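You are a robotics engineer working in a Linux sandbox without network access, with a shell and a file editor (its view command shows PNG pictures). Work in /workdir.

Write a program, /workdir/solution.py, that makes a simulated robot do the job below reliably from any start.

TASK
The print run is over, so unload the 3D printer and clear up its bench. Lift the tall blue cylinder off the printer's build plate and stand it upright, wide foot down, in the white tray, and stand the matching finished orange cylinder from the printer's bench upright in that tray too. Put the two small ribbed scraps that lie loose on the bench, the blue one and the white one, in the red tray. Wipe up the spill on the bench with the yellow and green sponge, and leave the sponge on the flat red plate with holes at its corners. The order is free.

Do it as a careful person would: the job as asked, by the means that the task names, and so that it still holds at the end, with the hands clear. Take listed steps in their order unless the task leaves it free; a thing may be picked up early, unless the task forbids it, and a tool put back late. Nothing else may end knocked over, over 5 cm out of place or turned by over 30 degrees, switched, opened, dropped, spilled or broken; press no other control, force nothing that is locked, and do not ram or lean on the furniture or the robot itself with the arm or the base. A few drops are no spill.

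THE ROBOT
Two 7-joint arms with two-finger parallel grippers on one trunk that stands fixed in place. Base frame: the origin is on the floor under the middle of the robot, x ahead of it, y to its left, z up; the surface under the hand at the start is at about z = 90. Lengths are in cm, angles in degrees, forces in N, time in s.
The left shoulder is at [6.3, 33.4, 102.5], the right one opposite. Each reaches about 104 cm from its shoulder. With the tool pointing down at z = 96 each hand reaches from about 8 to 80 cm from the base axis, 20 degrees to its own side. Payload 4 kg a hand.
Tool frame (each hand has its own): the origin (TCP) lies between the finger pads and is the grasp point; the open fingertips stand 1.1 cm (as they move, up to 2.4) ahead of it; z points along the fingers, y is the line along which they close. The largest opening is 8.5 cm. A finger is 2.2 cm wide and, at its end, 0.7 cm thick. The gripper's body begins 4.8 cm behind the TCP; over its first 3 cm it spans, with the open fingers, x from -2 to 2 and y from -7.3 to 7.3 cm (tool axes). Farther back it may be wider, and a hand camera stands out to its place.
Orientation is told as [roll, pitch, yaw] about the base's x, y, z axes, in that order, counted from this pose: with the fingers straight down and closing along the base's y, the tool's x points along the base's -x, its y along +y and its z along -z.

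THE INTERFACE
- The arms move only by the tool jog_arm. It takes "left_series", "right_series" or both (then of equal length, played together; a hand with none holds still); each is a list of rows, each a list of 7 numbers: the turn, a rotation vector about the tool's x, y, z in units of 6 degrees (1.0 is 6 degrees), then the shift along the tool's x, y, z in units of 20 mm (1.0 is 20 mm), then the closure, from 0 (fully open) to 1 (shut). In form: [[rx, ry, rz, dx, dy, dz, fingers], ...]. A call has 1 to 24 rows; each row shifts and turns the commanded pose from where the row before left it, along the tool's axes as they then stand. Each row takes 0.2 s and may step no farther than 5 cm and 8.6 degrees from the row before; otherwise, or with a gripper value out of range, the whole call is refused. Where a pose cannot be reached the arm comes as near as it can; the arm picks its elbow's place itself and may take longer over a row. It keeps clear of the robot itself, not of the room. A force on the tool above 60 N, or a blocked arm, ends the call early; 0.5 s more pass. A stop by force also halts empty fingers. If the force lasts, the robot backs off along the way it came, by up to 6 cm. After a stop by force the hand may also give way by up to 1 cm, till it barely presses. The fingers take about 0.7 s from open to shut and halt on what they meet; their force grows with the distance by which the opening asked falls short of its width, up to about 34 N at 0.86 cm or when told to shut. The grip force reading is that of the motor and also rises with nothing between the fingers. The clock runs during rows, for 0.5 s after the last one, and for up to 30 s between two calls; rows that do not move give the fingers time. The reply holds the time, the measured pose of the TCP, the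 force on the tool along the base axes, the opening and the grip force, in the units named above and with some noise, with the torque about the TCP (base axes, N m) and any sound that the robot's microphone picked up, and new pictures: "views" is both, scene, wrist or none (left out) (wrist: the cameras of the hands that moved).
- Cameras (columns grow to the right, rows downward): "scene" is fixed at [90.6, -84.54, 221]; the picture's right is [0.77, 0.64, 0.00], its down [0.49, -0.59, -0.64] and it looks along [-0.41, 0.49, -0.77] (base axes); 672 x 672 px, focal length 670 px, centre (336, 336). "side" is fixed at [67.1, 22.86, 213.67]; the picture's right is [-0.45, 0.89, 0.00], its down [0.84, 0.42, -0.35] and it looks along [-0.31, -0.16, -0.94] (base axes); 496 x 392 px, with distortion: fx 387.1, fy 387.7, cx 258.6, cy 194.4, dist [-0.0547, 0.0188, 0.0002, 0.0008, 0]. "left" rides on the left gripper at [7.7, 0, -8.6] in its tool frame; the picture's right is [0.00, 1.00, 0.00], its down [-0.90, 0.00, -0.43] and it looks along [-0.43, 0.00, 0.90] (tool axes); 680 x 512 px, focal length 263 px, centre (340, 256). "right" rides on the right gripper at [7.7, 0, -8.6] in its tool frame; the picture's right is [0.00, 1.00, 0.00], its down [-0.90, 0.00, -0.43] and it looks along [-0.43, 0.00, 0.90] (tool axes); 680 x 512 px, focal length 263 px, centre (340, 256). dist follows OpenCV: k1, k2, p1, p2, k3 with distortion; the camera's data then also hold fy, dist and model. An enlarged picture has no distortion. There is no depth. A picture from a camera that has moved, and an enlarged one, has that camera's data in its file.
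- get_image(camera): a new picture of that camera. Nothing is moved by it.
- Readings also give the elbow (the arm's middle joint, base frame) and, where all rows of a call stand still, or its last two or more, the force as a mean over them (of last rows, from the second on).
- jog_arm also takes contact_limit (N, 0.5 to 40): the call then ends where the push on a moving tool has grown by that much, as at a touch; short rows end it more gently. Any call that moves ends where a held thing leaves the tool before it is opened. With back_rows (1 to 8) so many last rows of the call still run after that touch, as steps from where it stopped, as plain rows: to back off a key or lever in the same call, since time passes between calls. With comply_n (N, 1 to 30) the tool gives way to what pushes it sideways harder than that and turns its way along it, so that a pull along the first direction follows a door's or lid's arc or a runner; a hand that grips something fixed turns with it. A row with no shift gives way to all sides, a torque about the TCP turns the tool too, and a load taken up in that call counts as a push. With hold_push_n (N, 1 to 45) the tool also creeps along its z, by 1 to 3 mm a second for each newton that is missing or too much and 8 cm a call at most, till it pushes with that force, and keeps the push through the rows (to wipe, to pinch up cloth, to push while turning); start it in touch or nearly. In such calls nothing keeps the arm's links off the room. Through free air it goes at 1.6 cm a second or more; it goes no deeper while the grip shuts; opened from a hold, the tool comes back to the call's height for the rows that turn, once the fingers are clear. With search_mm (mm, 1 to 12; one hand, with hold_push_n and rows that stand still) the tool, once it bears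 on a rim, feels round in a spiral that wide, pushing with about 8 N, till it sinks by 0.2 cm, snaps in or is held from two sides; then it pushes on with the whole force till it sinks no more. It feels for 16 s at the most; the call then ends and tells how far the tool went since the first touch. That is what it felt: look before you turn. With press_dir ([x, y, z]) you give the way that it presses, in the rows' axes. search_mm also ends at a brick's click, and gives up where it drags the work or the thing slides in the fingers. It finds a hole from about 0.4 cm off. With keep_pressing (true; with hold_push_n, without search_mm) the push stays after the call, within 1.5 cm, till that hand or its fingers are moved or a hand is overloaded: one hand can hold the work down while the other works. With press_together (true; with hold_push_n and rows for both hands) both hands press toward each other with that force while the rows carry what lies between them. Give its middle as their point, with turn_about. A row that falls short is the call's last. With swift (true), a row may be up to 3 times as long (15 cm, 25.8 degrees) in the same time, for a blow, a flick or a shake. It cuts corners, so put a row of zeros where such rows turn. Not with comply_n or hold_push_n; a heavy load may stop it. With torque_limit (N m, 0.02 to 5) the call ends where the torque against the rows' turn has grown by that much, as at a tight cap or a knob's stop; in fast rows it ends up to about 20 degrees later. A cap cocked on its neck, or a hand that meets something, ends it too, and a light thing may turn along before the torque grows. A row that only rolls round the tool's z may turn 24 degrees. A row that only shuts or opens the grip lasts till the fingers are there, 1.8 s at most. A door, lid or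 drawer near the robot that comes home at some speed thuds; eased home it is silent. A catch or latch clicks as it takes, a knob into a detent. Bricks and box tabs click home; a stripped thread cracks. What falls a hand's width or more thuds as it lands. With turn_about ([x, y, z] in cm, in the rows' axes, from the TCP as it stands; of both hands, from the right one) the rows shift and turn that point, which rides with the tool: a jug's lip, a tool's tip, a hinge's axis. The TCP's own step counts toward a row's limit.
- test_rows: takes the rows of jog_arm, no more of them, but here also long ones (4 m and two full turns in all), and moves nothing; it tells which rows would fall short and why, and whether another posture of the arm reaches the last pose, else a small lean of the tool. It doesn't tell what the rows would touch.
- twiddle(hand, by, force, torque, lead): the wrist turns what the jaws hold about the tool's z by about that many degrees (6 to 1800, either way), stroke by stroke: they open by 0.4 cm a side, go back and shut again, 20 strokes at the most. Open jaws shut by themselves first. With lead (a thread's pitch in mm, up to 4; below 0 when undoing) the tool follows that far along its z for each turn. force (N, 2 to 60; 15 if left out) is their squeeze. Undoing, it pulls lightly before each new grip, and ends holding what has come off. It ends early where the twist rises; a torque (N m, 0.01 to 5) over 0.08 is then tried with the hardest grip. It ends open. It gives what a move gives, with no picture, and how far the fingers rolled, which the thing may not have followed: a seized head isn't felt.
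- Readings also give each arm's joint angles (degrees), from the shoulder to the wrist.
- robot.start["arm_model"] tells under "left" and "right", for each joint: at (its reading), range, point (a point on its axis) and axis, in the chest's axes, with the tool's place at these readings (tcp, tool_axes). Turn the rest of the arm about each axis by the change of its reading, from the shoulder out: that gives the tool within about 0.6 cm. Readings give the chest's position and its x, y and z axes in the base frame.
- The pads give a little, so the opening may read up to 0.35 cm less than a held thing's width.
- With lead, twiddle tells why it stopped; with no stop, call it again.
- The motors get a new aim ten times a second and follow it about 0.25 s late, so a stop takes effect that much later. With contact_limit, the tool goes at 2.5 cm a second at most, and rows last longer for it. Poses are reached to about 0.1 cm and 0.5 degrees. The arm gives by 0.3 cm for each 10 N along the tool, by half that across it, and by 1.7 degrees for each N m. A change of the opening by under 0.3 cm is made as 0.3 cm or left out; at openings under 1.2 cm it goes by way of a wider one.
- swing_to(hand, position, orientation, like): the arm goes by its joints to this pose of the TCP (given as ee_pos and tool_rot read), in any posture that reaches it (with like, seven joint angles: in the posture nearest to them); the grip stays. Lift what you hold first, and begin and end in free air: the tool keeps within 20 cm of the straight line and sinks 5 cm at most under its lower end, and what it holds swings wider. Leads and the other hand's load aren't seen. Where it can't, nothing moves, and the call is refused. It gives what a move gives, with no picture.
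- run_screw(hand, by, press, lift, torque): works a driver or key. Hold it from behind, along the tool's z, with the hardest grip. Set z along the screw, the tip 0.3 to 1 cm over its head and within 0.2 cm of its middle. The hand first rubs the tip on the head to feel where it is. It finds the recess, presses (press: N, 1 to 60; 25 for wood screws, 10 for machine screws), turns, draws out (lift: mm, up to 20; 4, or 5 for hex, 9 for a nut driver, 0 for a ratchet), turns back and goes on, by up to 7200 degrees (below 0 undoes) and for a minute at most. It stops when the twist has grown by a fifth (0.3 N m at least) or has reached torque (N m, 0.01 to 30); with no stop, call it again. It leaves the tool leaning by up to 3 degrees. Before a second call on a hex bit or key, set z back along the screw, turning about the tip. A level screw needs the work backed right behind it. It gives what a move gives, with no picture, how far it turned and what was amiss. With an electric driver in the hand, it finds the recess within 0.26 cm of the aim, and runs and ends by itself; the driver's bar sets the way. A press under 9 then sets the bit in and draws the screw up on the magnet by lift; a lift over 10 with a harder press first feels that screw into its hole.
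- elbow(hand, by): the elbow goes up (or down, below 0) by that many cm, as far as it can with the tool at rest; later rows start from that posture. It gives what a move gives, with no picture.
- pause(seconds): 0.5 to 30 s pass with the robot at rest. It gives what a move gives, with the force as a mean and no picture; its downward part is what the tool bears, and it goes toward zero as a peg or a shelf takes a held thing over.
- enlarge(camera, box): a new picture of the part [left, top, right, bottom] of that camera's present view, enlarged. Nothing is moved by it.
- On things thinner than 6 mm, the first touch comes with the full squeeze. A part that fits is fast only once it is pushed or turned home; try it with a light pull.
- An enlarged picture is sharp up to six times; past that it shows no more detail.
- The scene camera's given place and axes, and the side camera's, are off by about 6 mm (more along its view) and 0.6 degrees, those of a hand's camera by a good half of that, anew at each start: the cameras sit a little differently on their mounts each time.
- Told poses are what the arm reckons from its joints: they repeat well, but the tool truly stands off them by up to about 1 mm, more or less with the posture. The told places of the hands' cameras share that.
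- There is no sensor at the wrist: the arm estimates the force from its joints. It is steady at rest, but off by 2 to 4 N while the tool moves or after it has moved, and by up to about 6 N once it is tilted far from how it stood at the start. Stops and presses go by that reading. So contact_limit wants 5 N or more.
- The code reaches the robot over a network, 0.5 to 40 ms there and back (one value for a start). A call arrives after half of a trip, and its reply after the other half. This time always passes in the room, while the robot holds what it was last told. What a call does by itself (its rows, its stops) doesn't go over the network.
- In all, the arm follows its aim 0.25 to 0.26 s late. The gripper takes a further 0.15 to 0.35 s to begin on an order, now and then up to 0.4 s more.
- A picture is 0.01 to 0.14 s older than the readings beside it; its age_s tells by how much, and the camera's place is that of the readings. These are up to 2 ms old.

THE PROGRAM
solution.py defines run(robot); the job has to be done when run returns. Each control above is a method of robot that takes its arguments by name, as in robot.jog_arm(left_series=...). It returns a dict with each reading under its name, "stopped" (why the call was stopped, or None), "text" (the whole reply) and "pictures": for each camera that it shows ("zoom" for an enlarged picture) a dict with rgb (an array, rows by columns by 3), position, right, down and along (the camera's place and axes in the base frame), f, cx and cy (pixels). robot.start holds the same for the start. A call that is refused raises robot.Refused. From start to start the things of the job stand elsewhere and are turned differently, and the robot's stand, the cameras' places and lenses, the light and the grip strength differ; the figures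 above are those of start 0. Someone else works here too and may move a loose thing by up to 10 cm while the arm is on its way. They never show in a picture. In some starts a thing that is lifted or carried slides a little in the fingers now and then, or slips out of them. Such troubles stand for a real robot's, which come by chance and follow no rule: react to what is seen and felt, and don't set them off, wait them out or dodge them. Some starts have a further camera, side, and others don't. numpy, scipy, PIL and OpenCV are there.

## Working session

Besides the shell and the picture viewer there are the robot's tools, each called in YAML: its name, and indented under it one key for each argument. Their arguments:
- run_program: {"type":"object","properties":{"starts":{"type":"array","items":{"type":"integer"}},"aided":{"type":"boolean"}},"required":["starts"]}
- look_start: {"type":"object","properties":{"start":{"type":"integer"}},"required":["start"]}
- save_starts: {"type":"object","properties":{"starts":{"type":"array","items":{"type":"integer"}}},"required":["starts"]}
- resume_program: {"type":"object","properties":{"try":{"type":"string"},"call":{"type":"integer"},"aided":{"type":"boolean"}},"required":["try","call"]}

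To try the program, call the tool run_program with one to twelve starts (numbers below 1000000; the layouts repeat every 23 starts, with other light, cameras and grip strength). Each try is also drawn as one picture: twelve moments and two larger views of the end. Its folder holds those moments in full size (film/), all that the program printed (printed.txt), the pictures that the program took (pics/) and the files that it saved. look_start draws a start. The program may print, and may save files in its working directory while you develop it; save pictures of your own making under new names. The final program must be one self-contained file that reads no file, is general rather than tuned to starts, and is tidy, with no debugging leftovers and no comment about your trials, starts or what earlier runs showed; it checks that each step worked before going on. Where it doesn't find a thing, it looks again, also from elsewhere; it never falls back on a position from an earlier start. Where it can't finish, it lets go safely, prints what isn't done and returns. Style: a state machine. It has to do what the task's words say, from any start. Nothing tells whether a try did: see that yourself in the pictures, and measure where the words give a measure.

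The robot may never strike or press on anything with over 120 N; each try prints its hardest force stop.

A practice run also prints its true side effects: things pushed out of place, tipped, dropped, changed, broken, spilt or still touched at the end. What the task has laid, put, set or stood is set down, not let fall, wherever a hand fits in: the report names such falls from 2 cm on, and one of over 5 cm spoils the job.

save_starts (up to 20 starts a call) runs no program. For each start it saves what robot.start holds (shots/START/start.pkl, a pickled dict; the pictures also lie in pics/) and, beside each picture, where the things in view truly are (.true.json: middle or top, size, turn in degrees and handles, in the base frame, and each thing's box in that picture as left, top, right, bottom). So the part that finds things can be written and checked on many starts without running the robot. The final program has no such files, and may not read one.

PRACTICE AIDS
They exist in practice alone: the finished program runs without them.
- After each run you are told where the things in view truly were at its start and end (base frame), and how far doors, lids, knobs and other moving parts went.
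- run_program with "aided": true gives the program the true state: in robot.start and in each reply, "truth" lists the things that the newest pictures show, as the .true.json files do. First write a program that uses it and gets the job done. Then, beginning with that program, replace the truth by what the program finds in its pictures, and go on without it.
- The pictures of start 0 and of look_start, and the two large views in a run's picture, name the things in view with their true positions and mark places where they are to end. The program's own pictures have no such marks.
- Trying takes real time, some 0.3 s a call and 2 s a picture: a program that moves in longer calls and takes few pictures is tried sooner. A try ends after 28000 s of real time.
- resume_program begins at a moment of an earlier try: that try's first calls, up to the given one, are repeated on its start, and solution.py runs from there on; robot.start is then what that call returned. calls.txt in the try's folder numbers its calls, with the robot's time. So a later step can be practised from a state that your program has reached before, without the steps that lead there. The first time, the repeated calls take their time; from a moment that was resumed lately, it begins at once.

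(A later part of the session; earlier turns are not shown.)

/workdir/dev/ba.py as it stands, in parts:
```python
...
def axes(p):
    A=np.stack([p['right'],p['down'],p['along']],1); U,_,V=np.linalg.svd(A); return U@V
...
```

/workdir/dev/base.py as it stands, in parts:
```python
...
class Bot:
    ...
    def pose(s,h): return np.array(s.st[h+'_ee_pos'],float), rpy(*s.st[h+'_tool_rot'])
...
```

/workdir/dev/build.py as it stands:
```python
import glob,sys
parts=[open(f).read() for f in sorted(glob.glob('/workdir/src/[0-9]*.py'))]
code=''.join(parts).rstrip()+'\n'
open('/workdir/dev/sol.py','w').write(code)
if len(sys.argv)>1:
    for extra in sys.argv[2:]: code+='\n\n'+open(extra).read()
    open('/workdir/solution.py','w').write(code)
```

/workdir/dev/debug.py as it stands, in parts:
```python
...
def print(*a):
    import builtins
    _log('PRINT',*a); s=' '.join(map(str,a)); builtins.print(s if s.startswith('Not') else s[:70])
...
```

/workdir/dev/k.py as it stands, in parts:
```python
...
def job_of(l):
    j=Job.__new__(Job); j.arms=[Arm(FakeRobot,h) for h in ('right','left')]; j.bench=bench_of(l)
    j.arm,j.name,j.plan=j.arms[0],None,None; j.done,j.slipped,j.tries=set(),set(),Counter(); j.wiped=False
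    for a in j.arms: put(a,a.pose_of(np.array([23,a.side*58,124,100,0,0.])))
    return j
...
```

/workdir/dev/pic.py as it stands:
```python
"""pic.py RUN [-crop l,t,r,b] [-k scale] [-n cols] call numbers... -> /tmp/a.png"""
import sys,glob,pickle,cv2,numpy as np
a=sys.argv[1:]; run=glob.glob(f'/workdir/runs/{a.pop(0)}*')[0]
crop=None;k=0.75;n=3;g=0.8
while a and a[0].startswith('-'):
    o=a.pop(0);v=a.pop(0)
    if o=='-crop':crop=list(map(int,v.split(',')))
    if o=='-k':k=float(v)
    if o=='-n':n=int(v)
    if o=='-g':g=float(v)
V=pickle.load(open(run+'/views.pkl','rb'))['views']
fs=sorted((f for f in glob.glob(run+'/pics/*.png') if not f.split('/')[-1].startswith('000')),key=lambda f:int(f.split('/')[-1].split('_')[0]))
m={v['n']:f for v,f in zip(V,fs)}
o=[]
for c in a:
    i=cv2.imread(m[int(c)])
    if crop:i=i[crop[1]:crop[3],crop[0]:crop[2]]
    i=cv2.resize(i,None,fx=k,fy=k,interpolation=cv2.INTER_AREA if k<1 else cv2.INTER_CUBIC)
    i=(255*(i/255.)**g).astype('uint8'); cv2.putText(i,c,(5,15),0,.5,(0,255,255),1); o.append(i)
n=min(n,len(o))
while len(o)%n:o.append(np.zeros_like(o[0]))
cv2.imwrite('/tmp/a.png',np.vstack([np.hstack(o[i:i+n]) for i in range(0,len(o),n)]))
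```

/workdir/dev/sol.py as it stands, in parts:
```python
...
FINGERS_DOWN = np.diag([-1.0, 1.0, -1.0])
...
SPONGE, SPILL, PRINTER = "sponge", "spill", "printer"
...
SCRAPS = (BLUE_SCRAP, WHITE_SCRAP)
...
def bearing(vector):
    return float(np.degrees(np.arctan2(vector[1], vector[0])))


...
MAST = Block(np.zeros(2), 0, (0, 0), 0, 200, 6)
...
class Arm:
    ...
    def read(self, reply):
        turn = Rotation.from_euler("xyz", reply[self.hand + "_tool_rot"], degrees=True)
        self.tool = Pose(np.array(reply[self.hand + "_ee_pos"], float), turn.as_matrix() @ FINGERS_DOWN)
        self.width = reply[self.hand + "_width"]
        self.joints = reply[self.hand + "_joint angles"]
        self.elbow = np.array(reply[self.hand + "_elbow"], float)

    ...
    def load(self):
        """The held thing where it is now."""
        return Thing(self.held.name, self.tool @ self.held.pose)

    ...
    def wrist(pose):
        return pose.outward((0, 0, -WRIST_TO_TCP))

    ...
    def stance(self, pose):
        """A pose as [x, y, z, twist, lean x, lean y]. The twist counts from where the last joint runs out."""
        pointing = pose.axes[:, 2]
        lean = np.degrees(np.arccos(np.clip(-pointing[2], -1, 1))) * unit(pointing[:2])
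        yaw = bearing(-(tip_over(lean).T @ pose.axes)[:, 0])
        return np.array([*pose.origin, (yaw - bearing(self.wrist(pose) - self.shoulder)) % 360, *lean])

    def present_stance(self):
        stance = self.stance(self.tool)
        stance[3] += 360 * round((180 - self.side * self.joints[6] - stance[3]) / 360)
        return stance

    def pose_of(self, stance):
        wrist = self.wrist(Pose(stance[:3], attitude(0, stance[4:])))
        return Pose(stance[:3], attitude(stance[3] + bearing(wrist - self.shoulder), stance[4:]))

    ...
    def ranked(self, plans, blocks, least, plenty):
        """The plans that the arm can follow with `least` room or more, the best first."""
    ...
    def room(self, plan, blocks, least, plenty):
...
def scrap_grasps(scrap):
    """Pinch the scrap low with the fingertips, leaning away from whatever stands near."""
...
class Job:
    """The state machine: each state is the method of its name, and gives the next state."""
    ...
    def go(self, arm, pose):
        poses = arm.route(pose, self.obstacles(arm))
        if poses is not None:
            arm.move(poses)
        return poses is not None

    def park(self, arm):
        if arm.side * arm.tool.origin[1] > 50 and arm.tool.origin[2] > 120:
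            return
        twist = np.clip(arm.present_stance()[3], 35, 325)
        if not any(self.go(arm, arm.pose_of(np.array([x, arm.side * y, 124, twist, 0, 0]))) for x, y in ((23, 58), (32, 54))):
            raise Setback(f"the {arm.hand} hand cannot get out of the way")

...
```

View /tmp/a.png

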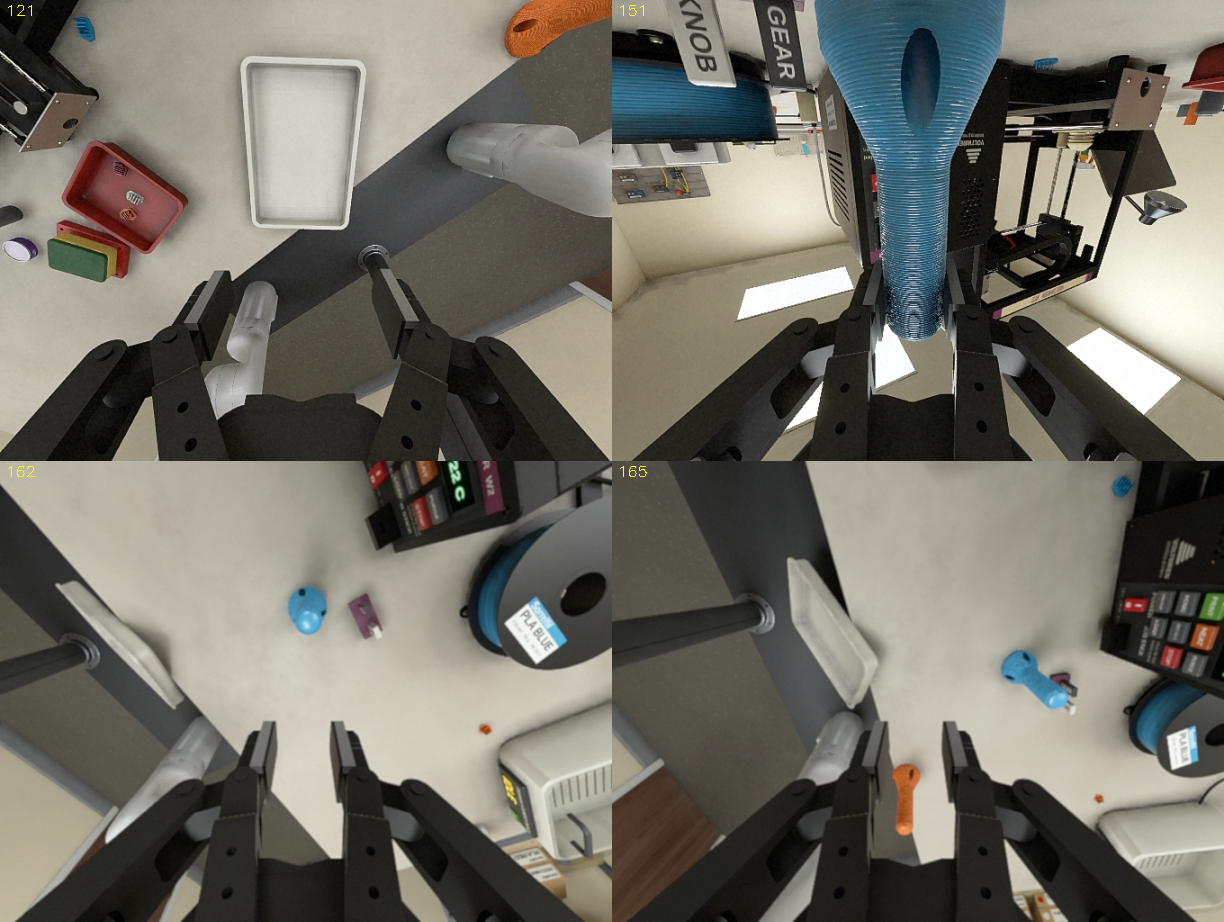

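```bash
cd /workdir && python3 -c "
import cv2,numpy as np
a=[cv2.imread('runs/012_start17/film/'+f) for f in ('06_203s.png','07_256s.png')]
print(a[0].shape)
cv2.imwrite('/tmp/a.png',np.hstack(a))"; python3 - <<'E'
import pickle
S=pickle.load(open('/workdir/shots/0/start.pkl','rb'))
import pprint
pprint.pprint(S['arm_model'])
print([k for k in S])
E
grep -h "look" runs/012_start*/log.txt | awk '{print}' | sed 's/.*_\(left\|right\)/\1/' | awk -F' j ' '{print $2}' | tr -d '[],' | awk '{ if ($2<-40 || $2>60 || $3>90 || $3<-90) print }' | wc -l
```

```text
(400, 640, 3)
{'left': {'at': [33.64, 8.78, -3.08, 69.79, 0.44, 101.41, 143.44],
          'axis': [[0.0, 0.0, -1.0],
                   [0.554, 0.8325, 0.0],
                   [0.127, -0.0845, 0.9883],
                   [0.5975, 0.8018, -0.0082],
                   [0.7869, -0.5843, 0.1985],
                   [0.5963, 0.8028, -0.0007],
                   [0.0002, -0.001, -1.0]],
          'point': [[6.0, 33.0, -12.84],
                    [6.3, 33.45, 0.0],
                    [9.32, 32.2, 20.79],
                    [11.61, 29.91, 41.59],
                    [27.63, 17.22, 45.73],
                    [35.96, 11.02, 47.83],
                    [35.95, 10.99, 31.09]],
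          'range': [[-175.0, 175.0],
                    [-126.0, 126.0],
                    [-175.0, 175.0],
                    [2.0, 145.0],
                    [-175.0, 175.0],
                    [-117.0, 117.0],
                    [-175.0, 175.0]],
          'slides': [False, False, False, False, False, False, False],
          'tcp': [35.95, 10.97, 16.88],
          'tool_axes': [[-1.0, 0.0007, -0.0002],
                        [0.0007, 1.0, -0.001],
                        [0.0002, -0.001, -1.0]]},
 'right': {'at': [31.69, 0.08, 3.86, 72.62, 0.0, 107.33, 152.15],
           'axis': [[0.0, 0.0, 1.0],
                    [-0.5254, 0.8509, 0.0],
                    [-0.0012, -0.0007, -1.0],
                    [-0.4668, 0.8844, -0.0001],
                    [-0.8443, -0.4457, -0.2974],
                    [-0.4668, 0.8844, 0.0],
                    [0.0004, 0.0002, 1.0]],
           'point': [[6.0, -33.0, -12.84],
                     [6.28, -33.46, 0.0],
                     [6.64, -33.98, 21.04],
                     [6.37, -33.41, 42.08],
                     [23.67, -23.55, 48.28],
                     [32.61, -18.82, 51.43],
                     [32.59, -18.8, 34.68]],
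           'range': [[-175.0, 175.0],
                     [-126.0, 126.0],
                     [-175.0, 175.0],
                     [2.0, 145.0],
                     [-175.0, 175.0],
                     [-117.0, 117.0],
                     [-175.0, 175.0]],
           'slides': [False, False, False, False, False, False, False],
           'tcp': [32.58, -18.81, 20.48],
           'tool_axes': [[-1.0, 0.0003, 0.0004],
                         [0.0003, 1.0, -0.0002],
                         [-0.0004, -0.0002, -1.0]]}}
['stopped', 'text', 'time', 'left_ee_pos', 'left_tool_rot', 'left_contact_force', 'left_moment', 'left_width', 'left_finger_force', 'left_joint angles', 'left_elbow', 'right_ee_pos', 'right_tool_rot', 'right_contact_force', 'right_moment', 'right_width', 'right_finger_force', 'right_joint angles', 'right_elbow', 'chest position', 'chest axes', 'pictures', 'arm_model']
39
```

View /tmp/a.png

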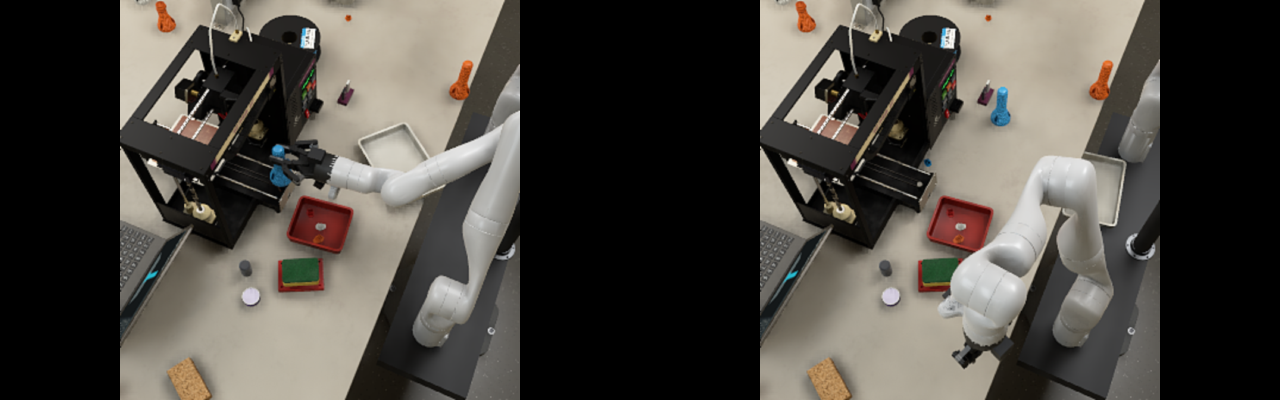

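```bash
cd /workdir && cat dev/d.py | head -40; cat > dev/fk.py <<'E'
import pickle,re,sys,glob,numpy as np
from scipy.spatial.transform import Rotation as Rot
def model(start):
    try: return pickle.load(open(f'/workdir/shots/{start}/start.pkl','rb'))
    except FileNotFoundError: return pickle.load(open(f'/workdir/shots/{start%23}/start.pkl','rb'))
def fk(S,hand,q):
    m=S['arm_model'][hand]; R=np.eye(3); t=np.zeros(3); pts=[]
    for a,p,d in zip(m['axis'],m['point'],np.array(q)-m['at']):
        p=np.array(p); pts.append(R@p+t)
        r=Rot.from_rotvec(np.radians(d)*np.array(a)/np.linalg.norm(a)).as_matrix()
        t=t+R@(p-r@p); R=R@r
    c=np.array(S['chest position'])
    return np.array(pts)+c,R@np.array(m['tcp'])+t+c,R@np.array(m['tool_axes']).T
def swivel(pts):
    s,e,w=pts[1],pts[3],pts[5]; u=(w-s)/np.linalg.norm(w-s)
    v=(e-s)-((e-s)@u)*u; up=np.array([0,0,1.])-u[2]*u; up/=np.linalg.norm(up)
    return np.degrees(np.arctan2(np.cross(up,v)@u,up@v)), e[2], s[2]+(e-s)@u*u[2]+np.linalg.norm(v)*up[2]
if __name__=='__main__':
  for run in sorted(glob.glob(f'/workdir/runs/{sys.argv[1]}*')):
    st=int(run.split('start')[1]); S=model(st); out={'left':[],'right':[]}
    for l in open(run+'/log.txt'):
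        m=re.match(r' look (\d+)_(\w+) .* j (\[.*\])',l)
        if m:
            pts,_,_=fk(S,m[2],eval(m[3])); a,z,top=swivel(pts); out[m[2]].append(f'{int(m[1])}:{a:.0f}/{z:.0f}')
    print(run.split('/')[-1],S['left_joint angles'],S['right_joint angles'])
    for h in out: print('  ',h,' '.join(out[h][:34]))
E
python3 dev/fk.py 012
python3 - <<'E'
import sys; sys.path.insert(0,'/workdir/dev')
from fk import *
for s in range(43):
    S=model(s)
    print(s,[ (np.round(S[h+'_ee_pos']).astype(int).tolist(), round(swivel(fk(S,h,S[h+'_joint angles'])[0])[0]), round(S[h+'_joint angles'][0])) for h in('left','right')]) if s<24 else 0
E
```

```text
import sys,pickle,json,glob,time; sys.path.insert(0,'/workdir/dev')
exec(open('/workdir/dev/build.py').read().split('if len')[0])
from sol import *
import sol
from u import load
np.set_printoptions(precision=2,suppress=True,linewidth=170)
TRUTH=pickle.load(open('/workdir/dev/truth.pkl','rb'))
_s,_c=np.sin(np.radians(25.53)),np.cos(np.radians(25.53))
CAM=Pose(np.array([7.7,0,-8.6]),np.column_stack([[0,1,0],[-_c,0,-_s],[-_s,0,_c]]))
def tool_of(p):
    A=np.column_stack([p['right'],p['down'],p['along']]); R=A@CAM.axes.T
    return Pose(np.array(p['position'])-R@CAM.origin,R)
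def fview(f,width=8.52,mount=None):
    p=load(f); return View(p,tool_of(p),width,mount)
def sviews(i):
    s=pickle.load(open(f'/workdir/shots/{i}/start.pkl','rb')); out=[]
    for h in ('left','right'):
        R=Rotation.from_euler('xyz',s[h+'_tool_rot'],degrees=True).as_matrix()@FINGERS_DOWN
        v=View(s['pictures'][h],Pose(np.array(s[h+'_ee_pos']),R),s[h+'_width']); out.append(v)
    return out
TN={BLUE_CYLINDER:'blue cylinder',ORANGE_CYLINDER:'printed cylinder',WHITE_TRAY:'finished parts tray',RED_TRAY:'scrap tray',PLATE:'printed base plate',SPONGE:'sponge',BLUE_SCRAP:'blue scrap',WHITE_SCRAP:'white scrap'}
def err(t,lay):
    T=TRUTH[lay%23][TN[t.name]]; e=t.pose.origin[:2]-T['centre'][:2]
    y=T.get('yaw')
    if t.name==SPONGE:
        c=np.array(T['corners']); y=bearing(c[1]-c[0]) if np.linalg.norm((c[1]-c[0])[:2])>7.5 else bearing(c[2]-c[1])
    return np.r_[e,0 if t.name in CYLINDERS else (t.yaw-y+90)%180-90]
class B:
    def __init__(s,l): s.t={}; s.p=TRUTH[l%23]['blue cylinder']['centre']
    def known(s,*n): return [s.t[k] for k in n if s.t.get(k)]
    def in_work_area(s,p): return (p[...,0]<s.p[0]-19)&(p[...,0]>8)
    def floor_at(s,p,n): return 99.3 if np.abs(p[:2]-s.p[:2]).max()<8 else 90.
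def cal_sviews(i):
    vs=sviews(i)
    for v in vs:
        e=mount_error([v])
        if np.abs(e.origin).max()<1.0: v.correct(e)
    return vs
012_start0 [33.6, 8.8, -3.1, 69.8, 0.4, 101.4, 143.4] [31.7, 0.1, 3.9, 72.6, 0.0, 107.3, 152.2]
   left 12:-1/144 15:0/145 18:9/144 26:2/143 54:2/142 57:2/143 80:1/143 83:0/142 86:-0/139 112:1/144 115:-0/145 118:0/145 121:-4/143 124:3/143 131:3/143 148:0/145 152:1/144 159:-1/144 226:-5/144 229:-1/144 232:5/144
   right 3:-0/144 6:1/145 9:-10/144 21:-1/144 31:-6/144 35:-7/144 44:-4/133 62:-10/143 66:-8/142 93:-10/139 102:-12/135 164:4/144 167:1/143 171:-1/138 173:-7/134 182:-5/136 189:18/143 192:10/144 195:54/140 199:49/139 201:49/138 211:2/144 218:3/144 221:6/144
012_start11 [30.2, 7.7, -5.9, 71.2, 0.8, 101.2, 144.2] [31.2, 2.1, 0.6, 77.3, 0.0, 100.5, 149.4]
   left 12:-2/144 15:0/145 18:9/144 26:-0/143 54:-1/143 57:-0/143 60:5/140 64:-8/138 73:-2/143 80:-1/143 83:1/144 86:1/144 89:-4/144 93:-1/144 100:-1/144 117:1/145 120:-0/144 127:0/145 193:-5/144 196:0/145 199:6/144
   right 3:0/144 6:-0/145 9:-10/144 21:-3/144 31:5/144 35:3/144 44:7/135 132:-0/145 135:8/143 139:6/137 141:3/132 150:-6/132 157:-3/144 160:3/144 163:52/140 167:43/140 169:42/140 178:7/144 185:12/144 188:4/144
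012_start17 [-56.0, 25.2, -104.1, 77.8, 25.6, 107.1, 138.4] [35.9, 29.0, -1.8, 40.6, 0.9, 110.4, 142.8]
   left 12:-41/142 15:-45/142 18:-41/142 26:-41/140 54:-39/140 57:-39/140 60:-26/139 63:-11/144 66:-26/138 69:-11/144 72:-27/138 75:18/143 78:-3/144 81:7/143 84:2/144 91:2/144 108:24/142 111:-5/144 118:-2/144 121:-29/141 124:12/144 128:51/131 130:50/127 151:145/92 185:62/139 195:50/138 205:46/140 212:56/138 215:53/140 218:52/140 221:57/138 237:34/143 247:43/139 257:44/141
   right 3:1/144 6:-0/145 9:-9/144 21:1/144 31:0/144 35:-0/144 44:6/132 162:-4/143 165:1/144 168:1/144 171:0/144 174:-0/145 177:-5/141 180:-3/144 190:-2/145 200:-8/144 226:-0/145 229:-6/141 232:-3/144 242:-2/145 252:-8/144 296:-0/145 299:-1/142 302:-5/144 312:-2/145 322:-13/143 348:-0/145 351:4/142 354:-2/144 364:-1/145 374:-10/143 418:0/145 421:3/141 424:-1/144
012_start19 [41.1, 37.9, -3.4, 24.6, 2.4, 117.5, 137.3] [-43.0, -3.6, -17.4, 82.7, -1.1, 100.7, -154.6]
   left 14:-2/144 17:-1/145 20:9/144 89:-10/142 96:-10/142 127:-5/142 158:-6/142 189:-6/142 192:-8/137
   right 5:3/144 8:-0/145 11:-8/144 23:3/144 26:-1/144 29:-22/136 33:-38/127 42:-5/144 49:3/144 52:-0/145 55:-17/143 59:-6/143 68:-4/144 75:-1/144 78:9/141 81:0/144 84:-0/145 202:0/144 205:1/145 209:-5/144 213:7/141 215:7/139 224:-2/136 231:-5/144 234:-2/145 237:-24/140 241:-24/137 243:-25/137 252:4/144 259:6/144 262:-1/145 265:-0/144 268:3/144 271:3/142
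012_start6 [82.3, -6.3, 49.3, 75.7, 5.0, 108.3, 148.4] [29.9, 5.4, -3.8, 73.7, 0.4, 100.9, 146.3]
   left 12:14/144 15:-21/144 18:-27/143 26:-37/140 49:-37/140 52:-42/137 56:-39/138 65:-34/139 72:-37/140 75:-38/140 102:36/134 111:27/140 118:31/140 121:-7/144 124:31/142 127:-36/141 131:-30/141 138:-30/141 155:-2/145 158:17/143 165:14/144 168:13/142 171:-2/144 175:1/141 177:5/136 187:3/131 194:1/143 197:0/144 232:5/144 235:6/144 238:-1/144
   right 3:1/144 6:-0/145 9:-9/144 21:-0/145 31:-5/144 35:-4/144 96:-6/139 202:23/143 206:15/143 208:13/144 217:1/144 224:0/145 227:1/144
012_start8 [29.6, 7.6, -5.2, 63.6, 0.7, 108.9, 145.5] [32.2, 4.6, -0.4, 74.6, 0.0, 100.8, 147.3]
   left 12:-2/144 15:0/145 18:9/144 26:-0/144 55:-0/143 58:-0/144 61:-3/140 87:1/144 90:1/144 93:2/144 96:-4/144 99:-2/144 106:-2/144 123:11/143 126:1/144 133:-0/144 199:-1/144 202:-0/144 205:7/144
   right 3:1/144 6:-0/145 9:-10/144 21:-3/144 31:8/144 35:2/144 45:14/133 68:4/137 77:14/136 138:0/145 141:10/143 145:8/137 147:5/132 156:-2/136 163:-0/145 166:1/145 169:-17/144 173:-14/144 175:-14/144 184:1/145 191:1/144 194:-0/145
0 [([36, 11, 119], -1, 34), ([33, -19, 123], 0, 32)]
1 [([36, 12, 119], -3, 26), ([38, -26, 119], 58, 128)]
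2 [([35, 13, 119], 0, 33), ([34, -17, 122], 0, 28)]
3 [([34, 16, 119], 0, 30), ([36, -12, 119], 1, 34)]
4 [([35, 29, 119], -14, 82), ([37, -8, 119], 1, 36)]
5 [([35, 13, 119], -2, 28), ([35, -13, 119], 0, 33)]
6 [([31, 21, 123], -9, 82), ([35, -14, 119], 1, 30)]
7 [([32, 20, 119], 0, 28), ([36, -10, 119], 2, 32)]
8 [([35, 13, 123], -2, 30), ([35, -14, 119], 0, 32)]
9 [([36, 10, 121], -5, 26), ([33, -18, 119], 0, 31)]
10 [([37, 9, 119], -3, 33), ([30, -23, 126], 21, 98)]
11 [([36, 12, 119], -2, 30), ([34, -16, 119], 0, 31)]
12 [([36, 12, 119], -2, 30), ([34, -15, 119], 0, 31)]
13 [([35, 14, 119], 0, 34), ([35, -15, 119], 1, 30)]
14 [([32, 20, 122], -1, 42), ([36, -11, 119], 2, 32)]
15 [([37, 50, 113], 2, -13), ([40, -42, 116], -25, 53)]
16 [([35, 13, 119], 0, 37), ([35, -14, 119], 1, 31)]
17 [([37, 28, 119], -46, -56), ([46, -3, 119], 2, 36)]
18 [([34, 16, 119], 0, 28), ([36, -11, 123], 2, 33)]
19 [([46, -3, 119], -5, 41), ([32, -44, 119], -2, -43)]
20 [([38, 25, 119], -1, 2), ([37, -8, 119], 1, 38)]
21 [([35, 15, 119], -1, 29), ([35, -14, 119], 0, 32)]
22 [([37, 9, 119], -1, 36), ([34, -17, 119], 0, 31)]
23 [([36, 11, 119], -1, 34), ([37, -27, 119], 37, -54)]
```

```bash
cd /workdir && cat dev/build.py && cat > dev/x_elbow.py <<'E'
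np.set_printoptions(precision=1,suppress=True,linewidth=200)
def run(robot):
    job=Job(robot)
    def show(tag,arm,r=None):
        if r: arm.read(r)
        print(tag,arm.hand,arm.tool.origin,np.round(arm.joints).astype(int).tolist(),arm.elbow,r and r['time'],r and r['stopped'])
    for arm in job.arms:
        show('start',arm)
        if arm.hand=='left':
            r=robot.elbow(hand=arm.hand,by=10); show('elbow',arm,r); print(r['text'][:200])
        job.park(arm); show('park',arm)
        st=arm.present_stance()
        like=[-arm.side*bearing(arm.wrist(arm.tool)-arm.shoulder),0,0,arm.joints[3],0,arm.joints[5],arm.side*(180-st[3])]
        rot=Rotation.from_matrix(arm.tool.axes@FINGERS_DOWN).as_euler('xyz',degrees=True)
        try:
            r=robot.swing_to(hand=arm.hand,position=arm.tool.origin.tolist(),orientation=rot.tolist(),like=[float(x) for x in like]); show('swing',arm,r); print(r['text'][:160])
        except robot.Refused as e: print('refused',e)
        job.go(arm,arm.pose_of(np.array([45,arm.side*20,115,150,0,0.]))); show('out',arm)
        job.park(arm); show('park',arm)
E
python3 dev/build.py x dev/x_elbow.py
```

```text
import glob,sys
parts=[open(f).read() for f in sorted(glob.glob('/workdir/src/[0-9]*.py'))]
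code=''.join(parts).rstrip()+'\n'
open('/workdir/dev/sol.py','w').write(code)
if len(sys.argv)>1:
    for extra in sys.argv[2:]: code+='\n\n'+open(extra).read()
    open('/workdir/solution.py','w').write(code)
```

run_program:
  starts: [17,1,6]

```text
start 17: the program ran to its end; ended at 32 s after 16 calls; force stops 0; side effects: sponge was laid on the spill, not wiped over it; picture: runs/013_start17/film.png
truly, at the start (base frame, cm): blue cylinder middle [83.3, 17.7, 106.1], turned -92.0 degrees; finished parts tray top [30.3, -4.7, 90.3], turned 138.0 degrees; printed cylinder middle [22.6, -38.6, 96.8], turned -96.0 degrees; support scrap middle [61.3, 7.1, 90.5], turned 140.0 degrees; scrap tray middle [43.7, 22.8, 91.7], turned 7.0 degrees; support scrap middle [29.0, -21.8, 90.5], turned 34.0 degrees; sponge middle [26.4, 45.9, 91.6]; printed base plate middle [42.7, 37.9, 90.9], turned 26.0 degrees; printer print button middle [61.9, -7.1, 105.2], slid to -0.0 (shut 0.0, open 0.2); printer heat button middle [61.9, -10.3, 105.2], slid to -0.0 (shut 0.0, open 0.2); printer home button middle [61.9, -7.1, 102.4], slid to -0.0 (shut 0.0, open 0.2); printer purge button middle [61.9, -13.5, 105.2], slid to -0.0 (shut 0.0, open 0.2); printer bed out button middle [61.9, -10.3, 102.4], slid to -0.0 (shut 0.0, open 0.2); printer stop button middle [61.9, -13.5, 102.4], slid to -0.0 (shut 0.0, open 0.2); printer unload button middle [61.9, -7.1, 99.7], slid to -0.0 (shut 0.0, open 0.2); printer load button middle [61.9, -10.3, 99.7], slid to -0.0 (shut 0.0, open 0.2)
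truly, at the end (base frame, cm): blue cylinder middle [83.3, 17.7, 106.1], turned -92.0 degrees; finished parts tray top [30.3, -4.7, 90.3], turned 138.0 degrees; printed cylinder middle [22.6, -38.6, 96.8], turned -96.0 degrees; support scrap middle [61.3, 7.1, 90.5], turned 140.0 degrees; scrap tray middle [43.7, 22.8, 91.7], turned 7.0 degrees; support scrap middle [29.0, -21.8, 90.5], turned 34.0 degrees; sponge middle [26.4, 45.9, 91.6]; printed base plate middle [42.7, 37.9, 90.9], turned 26.0 degrees
truly, parts that move: printer print button slides from 0 (shut) to 2 (open) mm: -0 at the start, -0 to -0 on the way, -0 at the end; printer heat button slides from 0 (shut) to 2 (open) mm: -0 at the start, -0 to -0 on the way, -0 at the end; printer home button slides from 0 (shut) to 2 (open) mm: -0 at the start, -0 to -0 on the way, -0 at the end; printer purge button slides from 0 (shut) to 2 (open) mm: -0 at the start, -0 to -0 on the way, -0 at the end; printer bed out button slides from 0 (shut) to 2 (open) mm: -0 at the start, -0 to -0 on the way, -0 at the end; printer stop button slides from 0 (shut) to 2 (open) mm: -0 at the start, -0 to -0 on the way, -0 at the end; printer unload button slides from 0 (shut) to 2 (open) mm: -0 at the start, -0 to -0 on the way, -0 at the end; printer load button slides from 0 (shut) to 2 (open) mm: -0 at the start, -0 to -0 on the way, -0 at the end
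start right [ 45.9  -3.1 119.3] [36, 29, -2, 41, 1, 110, 143] [ 22.8 -21.5 139.3] None None
park right [ 23. -58. 124.] [-14, 0, 42, 71, 0, 109, 143] [  5.9 -33.7 144.6] None None
swing right [ 23.  -58.  124.1] [-14, -1, 42, 71, 0, 109, 143] [  5.8 -33.7 144.6] 7.1 None
time: 7.1
left_ee_pos: [36.63, 27.81, 119.33]
left_tool_rot: [0.0, 0.0, 0.0]
left_contact_force: [-0.2, -0.5, -0.2]
left_moment: [0.0, 0.06, 0.1]
left_width: 8.
out right [ 44.9 -20.  115.1] [20, 14, 2, 72, 0, 95, -29] [ 15.5 -30.2 143.4] None None
park right [ 23.  -58.1 123.8] [-18, 0, 38, 71, 0, 109, -29] [  6.  -33.7 144.6] None None
start left [ 36.6  27.8 119.3] [-56, 25, -104, 78, 26, 107, 138] [ 14.6  48.1 140.8] None None
elbow left [ 36.6  27.8 119.3] [-61, 7, -80, 78, 7, 101, 163] [  7.4  37.7 144.3] 18.4 None
time: 18.4
left_ee_pos: [36.63, 27.8, 119.34]
left_tool_rot: [0.0, 0.0, 0.0]
left_contact_force: [1.7, 0.5, 0.3]
left_moment: [-0.12, 0.38, 0.03]
left_width: 8.5
left_finger_force: 0.2
left_joint angl
park left [ 23.  58. 124.] [-84, 2, -29, 69, 1, 109, 145] [  5.5  34.1 144.5] None None
swing left [ 23.   58.  123.9] [-68, 1, -12, 70, 0, 109, 146] [  5.8  33.9 144.6] 24.0 None
time: 24.0
left_ee_pos: [22.98, 58.02, 123.94]
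left_tool_rot: [0.0, 0.1, 89.8]
left_contact_force: [0.3, 0.5, -0.9]
left_moment: [-0.08, 0.03, -0.01]
left_width
out left [ 45.2  20.  115. ] [-13, 19, -47, 70, 14, 96, 17] [ 18.7  36.6 142.4] None None
park left [ 22.9  58.2 123.9] [-61, 1, -5, 70, 0, 110, 32] [  5.9  34.  144.5] None None

start 1: the program ran to its end; ended at 33 s after 16 calls; force stops 0; side effects: sponge was laid on the spill, not wiped over it; picture: runs/013_start1/film.png
truly, at the start (base frame, cm): blue cylinder middle [83.3, 2.7, 106.1], turned -92.0 degrees; finished parts tray top [32.5, -16.3, 90.3], turned 131.0 degrees; printed cylinder middle [35.2, -48.6, 96.8], turned -73.0 degrees; support scrap middle [56.0, -11.7, 90.5], turned 65.0 degrees; scrap tray middle [45.0, 7.0, 91.7], turned -90.0 degrees; support scrap middle [26.5, -35.9, 90.5], turned -110.0 degrees; sponge middle [27.1, 20.7, 91.6]; printed base plate middle [46.7, 24.5, 90.9], turned -177.0 degrees; printer heat button middle [61.9, -25.3, 105.2], slid to -0.0 (shut 0.0, open 0.2); printer purge button middle [61.9, -28.5, 105.2], slid to -0.0 (shut 0.0, open 0.2); printer print button middle [61.9, -22.1, 105.2], slid to -0.0 (shut 0.0, open 0.2); printer bed out button middle [61.9, -25.3, 102.4], slid to -0.0 (shut 0.0, open 0.2); printer stop button middle [61.9, -28.5, 102.4], slid to -0.0 (shut 0.0, open 0.2); printer home button middle [61.9, -22.1, 102.4], slid to -0.0 (shut 0.0, open 0.2); cable chain middle [65.5, 8.7, 122.9], slid to 0.0 (shut 0.0, open 5.2); support scrap middle [41.6, 2.9, 90.9], turned 20.0 degrees
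truly, at the end (base frame, cm): blue cylinder middle [83.3, 2.7, 106.1], turned -92.0 degrees; finished parts tray top [32.5, -16.3, 90.3], turned 131.0 degrees; printed cylinder middle [35.2, -48.6, 96.8], turned -73.0 degrees; support scrap middle [56.0, -11.7, 90.5], turned 65.0 degrees; scrap tray middle [45.0, 7.0, 91.7], turned -90.0 degrees; support scrap middle [26.5, -35.9, 90.5], turned -110.0 degrees; sponge middle [27.1, 20.7, 91.6]; printed base plate middle [46.7, 24.5, 90.9], turned -177.0 degrees
truly, parts that move: printer heat button slides from 0 (shut) to 2 (open) mm: -0 at the start, -0 to -0 on the way, -0 at the end; printer purge button slides from 0 (shut) to 2 (open) mm: -0 at the start, -0 to -0 on the way, -0 at the end; printer print button slides from 0 (shut) to 2 (open) mm: -0 at the start, -0 to -0 on the way, -0 at the end; printer bed out button slides from 0 (shut) to 2 (open) mm: -0 at the start, -0 to -0 on the way, -0 at the end; printer stop button slides from 0 (shut) to 2 (open) mm: -0 at the start, -0 to -0 on the way, -0 at the end; printer home button slides from 0 (shut) to 2 (open) mm: -0 at the start, -0 to -0 on the way, -0 at the end; cable chain slides from 0 (shut) to 52 (open) mm: 0 at the start, 0 to 0 on the way, 0 at the end; printer gantry slides from 0 (shut) to 162 (open) mm: 0 at the start, 0 to 0 on the way, 0 at the end
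start right [ 37.7 -26.4 119.3] [128, -32, 67, 79, 31, 111, 129] [ 19.8 -49.5 138.7] None None
park right [ 23.  -58.  124.1] [53, -24, 69, 71, 24, 115, 114] [ -3.  -46.6 141.3] None None
swing right [ 23.  -58.  124.1] [-43, 0, 13, 70, 0, 110, 144] [  6.  -33.7 144.6] 9.1 None
time: 9.1
left_ee_pos: [35.68, 11.85, 119.38]
left_tool_rot: [-0.1, 0.0, 0.0]
left_contact_force: [1.1, -1.0, 0.6]
left_moment: [-0.03, 0.07, -0.09]
left_width:
out right [ 44.9 -20.1 115. ] [2, 15, -23, 72, 6, 95, -36] [ 16.4 -33.3 143.3] None None
park right [ 23. -58. 124.] [-39, 0, 17, 70, 0, 110, -30] [  6.1 -33.8 144.6] None None
start left [ 35.7  11.8 119.4] [26, 8, -11, 71, 2, 101, 143] [ 11.4  30.9 144.2] None None
elbow left [ 35.7  11.8 119.4] [26, 8, -11, 71, 2, 101, 143] [ 11.4  30.9 144.2] 19.3 None
time: 19.3
left_ee_pos: [35.68, 11.85, 119.37]
left_tool_rot: [-0.1, 0.0, 0.0]
left_contact_force: [0.9, -0.6, 0.7]
left_moment: [-0.08, 0.03, -0.01]
left_width: 8.52
left_finger_force: 0.0
left_joint
park left [ 23.   58.1 124. ] [-17, 0, 40, 71, 0, 109, 145] [  6.   33.7 144.6] None None
swing left [ 23.   58.1 124. ] [-17, 0, 40, 71, 0, 109, 145] [  6.1  33.7 144.6] 26.0 None
time: 26.0
left_ee_pos: [23.0, 58.1, 124.02]
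left_tool_rot: [0.0, 0.1, 91.5]
left_contact_force: [0.7, -1.5, 0.2]
left_moment: [0.24, 0.03, 0.14]
left_width: 8.
out left [ 45.  20. 115.] [18, 13, 0, 72, 0, 95, 31] [ 15.5  30.5 143.4] None None
park left [ 23.   58.1 124. ] [-20, 0, 37, 71, 0, 109, 31] [  6.1  33.7 144.6] None None

start 6: the program ran to its end; ended at 34 s after 16 calls; force stops 0; side effects: sponge was laid on the spill, not wiped over it; picture: runs/013_start6/film.png
truly, at the start (base frame, cm): blue cylinder middle [83.3, 12.7, 106.1], turned -92.0 degrees; finished parts tray top [33.3, -6.9, 90.3], turned -2.0 degrees; printed cylinder middle [24.6, -48.8, 96.8], turned -63.0 degrees; support scrap middle [49.7, 0.3, 90.5], turned -5.0 degrees; scrap tray middle [45.3, 21.9, 91.7], turned -153.0 degrees; support scrap middle [32.4, -51.7, 90.5], turned -107.0 degrees; sponge middle [23.0, 41.1, 91.6]; printed base plate middle [41.1, 47.7, 90.9], turned 114.0 degrees; finished parts tray middle [33.3, -6.9, 91.5], turned -2.0 degrees; printer heat button middle [61.9, -15.3, 105.2], slid to -0.0 (shut 0.0, open 0.2); printer print button middle [61.9, -12.1, 105.2], slid to -0.0 (shut 0.0, open 0.2); printer purge button middle [61.9, -18.5, 105.2], slid to -0.0 (shut 0.0, open 0.2); printer bed out button middle [61.9, -15.3, 102.4], slid to -0.0 (shut 0.0, open 0.2); printer home button middle [61.9, -12.1, 102.4], slid to -0.0 (shut 0.0, open 0.2); printer stop button middle [61.9, -18.5, 102.4], slid to -0.0 (shut 0.0, open 0.2); printer load button middle [61.9, -15.3, 99.7], slid to -0.0 (shut 0.0, open 0.2)
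truly, at the end (base frame, cm): blue cylinder middle [83.3, 12.7, 106.1], turned -92.0 degrees; finished parts tray top [33.3, -6.9, 90.3], turned -2.0 degrees; printed cylinder middle [24.6, -48.8, 96.8], turned -63.0 degrees; support scrap middle [49.7, 0.3, 90.5], turned -5.0 degrees; scrap tray middle [45.3, 21.9, 91.7], turned -153.0 degrees; support scrap middle [32.4, -51.7, 90.5], turned -107.0 degrees; sponge middle [23.0, 41.1, 91.6]; printed base plate middle [41.1, 47.7, 90.9], turned 114.0 degrees
truly, parts that move: printer heat button slides from 0 (shut) to 2 (open) mm: -0 at the start, -0 to -0 on the way, -0 at the end; printer print button slides from 0 (shut) to 2 (open) mm: -0 at the start, -0 to -0 on the way, -0 at the end; printer purge button slides from 0 (shut) to 2 (open) mm: -0 at the start, -0 to -0 on the way, -0 at the end; printer bed out button slides from 0 (shut) to 2 (open) mm: -0 at the start, -0 to -0 on the way, -0 at the end; printer home button slides from 0 (shut) to 2 (open) mm: -0 at the start, -0 to -0 on the way, -0 at the end; printer stop button slides from 0 (shut) to 2 (open) mm: -0 at the start, -0 to -0 on the way, -0 at the end; printer load button slides from 0 (shut) to 2 (open) mm: -0 at the start, -0 to -0 on the way, -0 at the end; cable chain slides from 0 (shut) to 52 (open) mm: 0 at the start, 0 to 0 on the way, 0 at the end
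start right [ 35.  -13.8 119.4] [30, 5, -4, 74, 0, 101, 146] [  9.7 -31.5 144.4] None None
park right [ 23.  -58.  123.9] [-10, -1, 46, 71, 0, 109, 145] [  5.9 -33.7 144.6] None None
swing right [ 23.1 -58.  124. ] [-10, -1, 45, 71, 1, 109, 145] [  5.8 -33.7 144.6] 6.7 None
time: 6.7
left_ee_pos: [31.24, 20.99, 123.34]
left_tool_rot: [0.0, 0.0, 0.0]
left_contact_force: [0.1, -1.2, 1.4]
left_moment: [0.23, -0.06, -0.03]
left_width: 
out right [ 45.  -20.1 115. ] [21, 13, 4, 72, -1, 95, -28] [ 15.3 -30.  143.4] None None
park right [ 22.7 -57.9 123.8] [-16, -1, 41, 72, 0, 109, -29] [  5.7 -33.6 144.6] None None
start left [ 31.2  21.  123.3] [82, -6, 49, 76, 5, 108, 148] [  6.2  37.2 144.4] None None
elbow left [ 31.2  21.  123.3] [82, -6, 49, 76, 5, 108, 148] [  6.2  37.2 144.4] 17.0 None
time: 17.0
left_ee_pos: [31.24, 21.0, 123.34]
left_tool_rot: [0.0, 0.0, 0.0]
left_contact_force: [1.7, 0.6, 1.7]
left_moment: [-0.14, 0.31, -0.12]
left_width: 8.51
left_finger_force: 0.0
left_joint an
park left [ 23.  58. 124.] [54, -23, 70, 71, 24, 115, 114] [ -2.7  46.5 141.4] None None
swing left [ 23.  58. 124.] [-39, 0, 17, 70, 0, 109, 145] [  6.   33.7 144.6] 26.2 None
time: 26.2
left_ee_pos: [22.98, 58.01, 124.03]
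left_tool_rot: [0.2, -0.1, 91.6]
left_contact_force: [0.2, 0.8, 3.9]
left_moment: [-0.18, -0.03, -0.02]
left_widt
out left [ 45.   19.9 115.1] [4, 15, -20, 71, 5, 95, 26] [ 16.5  32.8 143.2] None None
park left [ 22.9  58.2 123.9] [-37, 0, 20, 70, 0, 109, 30] [  6.2  33.8 144.6] None None
```

```bash
cd /workdir && cat dev/r.py; cat > dev/t4.py <<'E'
from k import *
import sys
for l in range(23):
    j=job_of(l); P=j.bench.things[PRINTER].pose.origin
    for n in SCRAPS:
        t=j.bench.things[n]; rel=t.pose.origin-P
        if rel[0]<-33: continue
        blocks=j.bench.blocks(n)+[MAST]; g=list(scrap_grasps(t)); out=[]
        for a in j.arms:
            p=next(a.ranked(g,blocks,-1.0,0.8),None) ; best=None
            p=next(a.ranked(g,blocks,0.1,0.8),None)
            out.append(p and (a.hand,round(float(a.room(p,blocks,0,3)),2),round(float(p.cost),1),round(p.opening,1),round(bearing(-p.pose.axes[:,0])),a.stance(p.pose)[4:].round().tolist()))
        print(l,P[:2],n,rel[:2].round(1),round(t.yaw),out)
E
cd dev && python3 t4.py; cd ..; python3 dev/pic.py 012_start17 -n 2 -k 2 -g 0.5 -crop 180,60,500,330 60 66
```

```text
"""replay views of a run: from r import *; R=Run('009'); v=R.view(175)"""
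from d import *
import glob,pickle
class Run:
    def __init__(s,name):
        s.dir=glob.glob(f'/workdir/runs/{name}*')[0]
        V=pickle.load(open(s.dir+'/views.pkl','rb'))['views']
        fs=sorted((f for f in glob.glob(s.dir+'/pics/*.png') if not f.split('/')[-1].startswith('000')),key=lambda f:int(f.split('/')[-1].split('_')[0]))
        s.info={v['n']:dict(v,file=f) for v,f in zip(V,fs)}
        s.mounts={v['hand']:v['mount'] for v in V if v['mount'] is not None}
        s.t={int(l.split()[0]):float(l.split()[1]) for l in open(s.dir+'/calls.txt') if l.split()[0].isdigit()}
    def view(s,n):
        i=s.info[n]; v=fview(i['file'],i['width'],Pose(*s.mounts[i['hand']]))
        v.held=None if i['held'] is None else Thing(i['held'][0],v.tool@Pose(*i['held'][1:]))
        return v
0 [78.3  2.7] blue scrap [-32.3 -22.5] 108 [('right', 2.74, 0.1, 4.1, 110, [0.0, 0.0]), ('left', 3.0, 0.9, 4.1, 110, [3.0, -9.0])]
1 [83.3  2.7] blue scrap [-27.3 -14.4] 65 [('right', 0.92, 1.0, 4.7, -30, [0.0, 0.0]), ('left', 2.35, 1.4, 4.6, -10, [10.0, -2.0])]
2 [83.3  7.7] blue scrap [-23.8 -11.7] -30 [('right', 0.62, 4.2, 4.4, -170, [30.0, 5.0]), ('left', 0.76, 3.0, 4.4, 20, [19.0, 7.0])]
3 [83.3  7.7] blue scrap [-25.4   8.4] -19 [None, ('left', 0.19, 6.4, 3.3, -60, [5.0, -9.0])]
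4 [88.3 12.7] blue scrap [-24.7  11.4] 57 [('right', 0.14, 7.2, 4.4, 180, [38.0, -0.0]), ('left', 0.67, 3.5, 4.0, 160, [19.0, -7.0])]
8 [78.3  7.7] blue scrap [-26.1  -9.8] 170 [('right', 0.48, 2.1, 4.7, 80, [0.0, 0.0]), ('left', 0.48, 2.0, 4.7, 80, [0.0, 0.0])]
11 [78.3  7.7] blue scrap [-22.6 -13.4] 85 [('right', 0.57, 4.1, 4.7, -10, [20.0, -3.0]), ('left', 0.57, 3.6, 4.7, -10, [20.0, -3.0])]
12 [83.3  7.7] blue scrap [-28.5 -10.8] 132 [('right', 1.28, 0.6, 4.3, 100, [0.0, 0.0]), ('left', 1.26, 0.4, 4.7, 40, [0.0, 0.0])]
14 [78.3 12.7] blue scrap [-27.  -18.7] 101 [('right', 1.21, 1.8, 4.4, -40, [8.0, -6.0]), ('left', 0.91, 1.1, 4.7, 10, [0.0, 0.0])]
15 [88.3 12.7] blue scrap [-22.7 -16.8] -101 [('right', 0.47, 4.8, 4.7, 0, [20.0, 0.0]), ('left', 0.47, 4.2, 4.7, 0, [20.0, 0.0])]
17 [83.3 17.7] blue scrap [-22.  -10.6] 140 [None, None]
18 [78.3  7.7] blue scrap [-30.3 -15.8] -151 [('right', 1.02, 0.3, 4.7, 120, [0.0, 0.0]), ('left', 3.0, 0.1, 4.1, 30, [0.0, 0.0])]
19 [ 78.3 -37.3] blue scrap [-23.6 -22.8] -74 [('right', 0.78, 3.2, 4.6, 0, [30.0, 0.0]), None]
20 [78.3 12.7] blue scrap [-24.8 -13.1] 167 [('right', 0.79, 1.5, 4.1, -20, [9.0, -3.0]), ('left', 1.39, 1.7, 4.0, 0, [20.0, 0.0])]
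21 [88.3  7.7] blue scrap [-27.6 -21.6] 30 [('right', 0.9, 1.7, 4.7, 120, [10.0, -17.0]), ('left', 0.9, 1.8, 4.7, 120, [10.0, -17.0])]
22 [78.3  7.7] blue scrap [-27.6 -28.7] -136 [('right', 1.16, 1.9, 4.6, -30, [9.0, -5.0]), ('left', 1.16, 2.0, 4.6, -30, [9.0, -5.0])]
```

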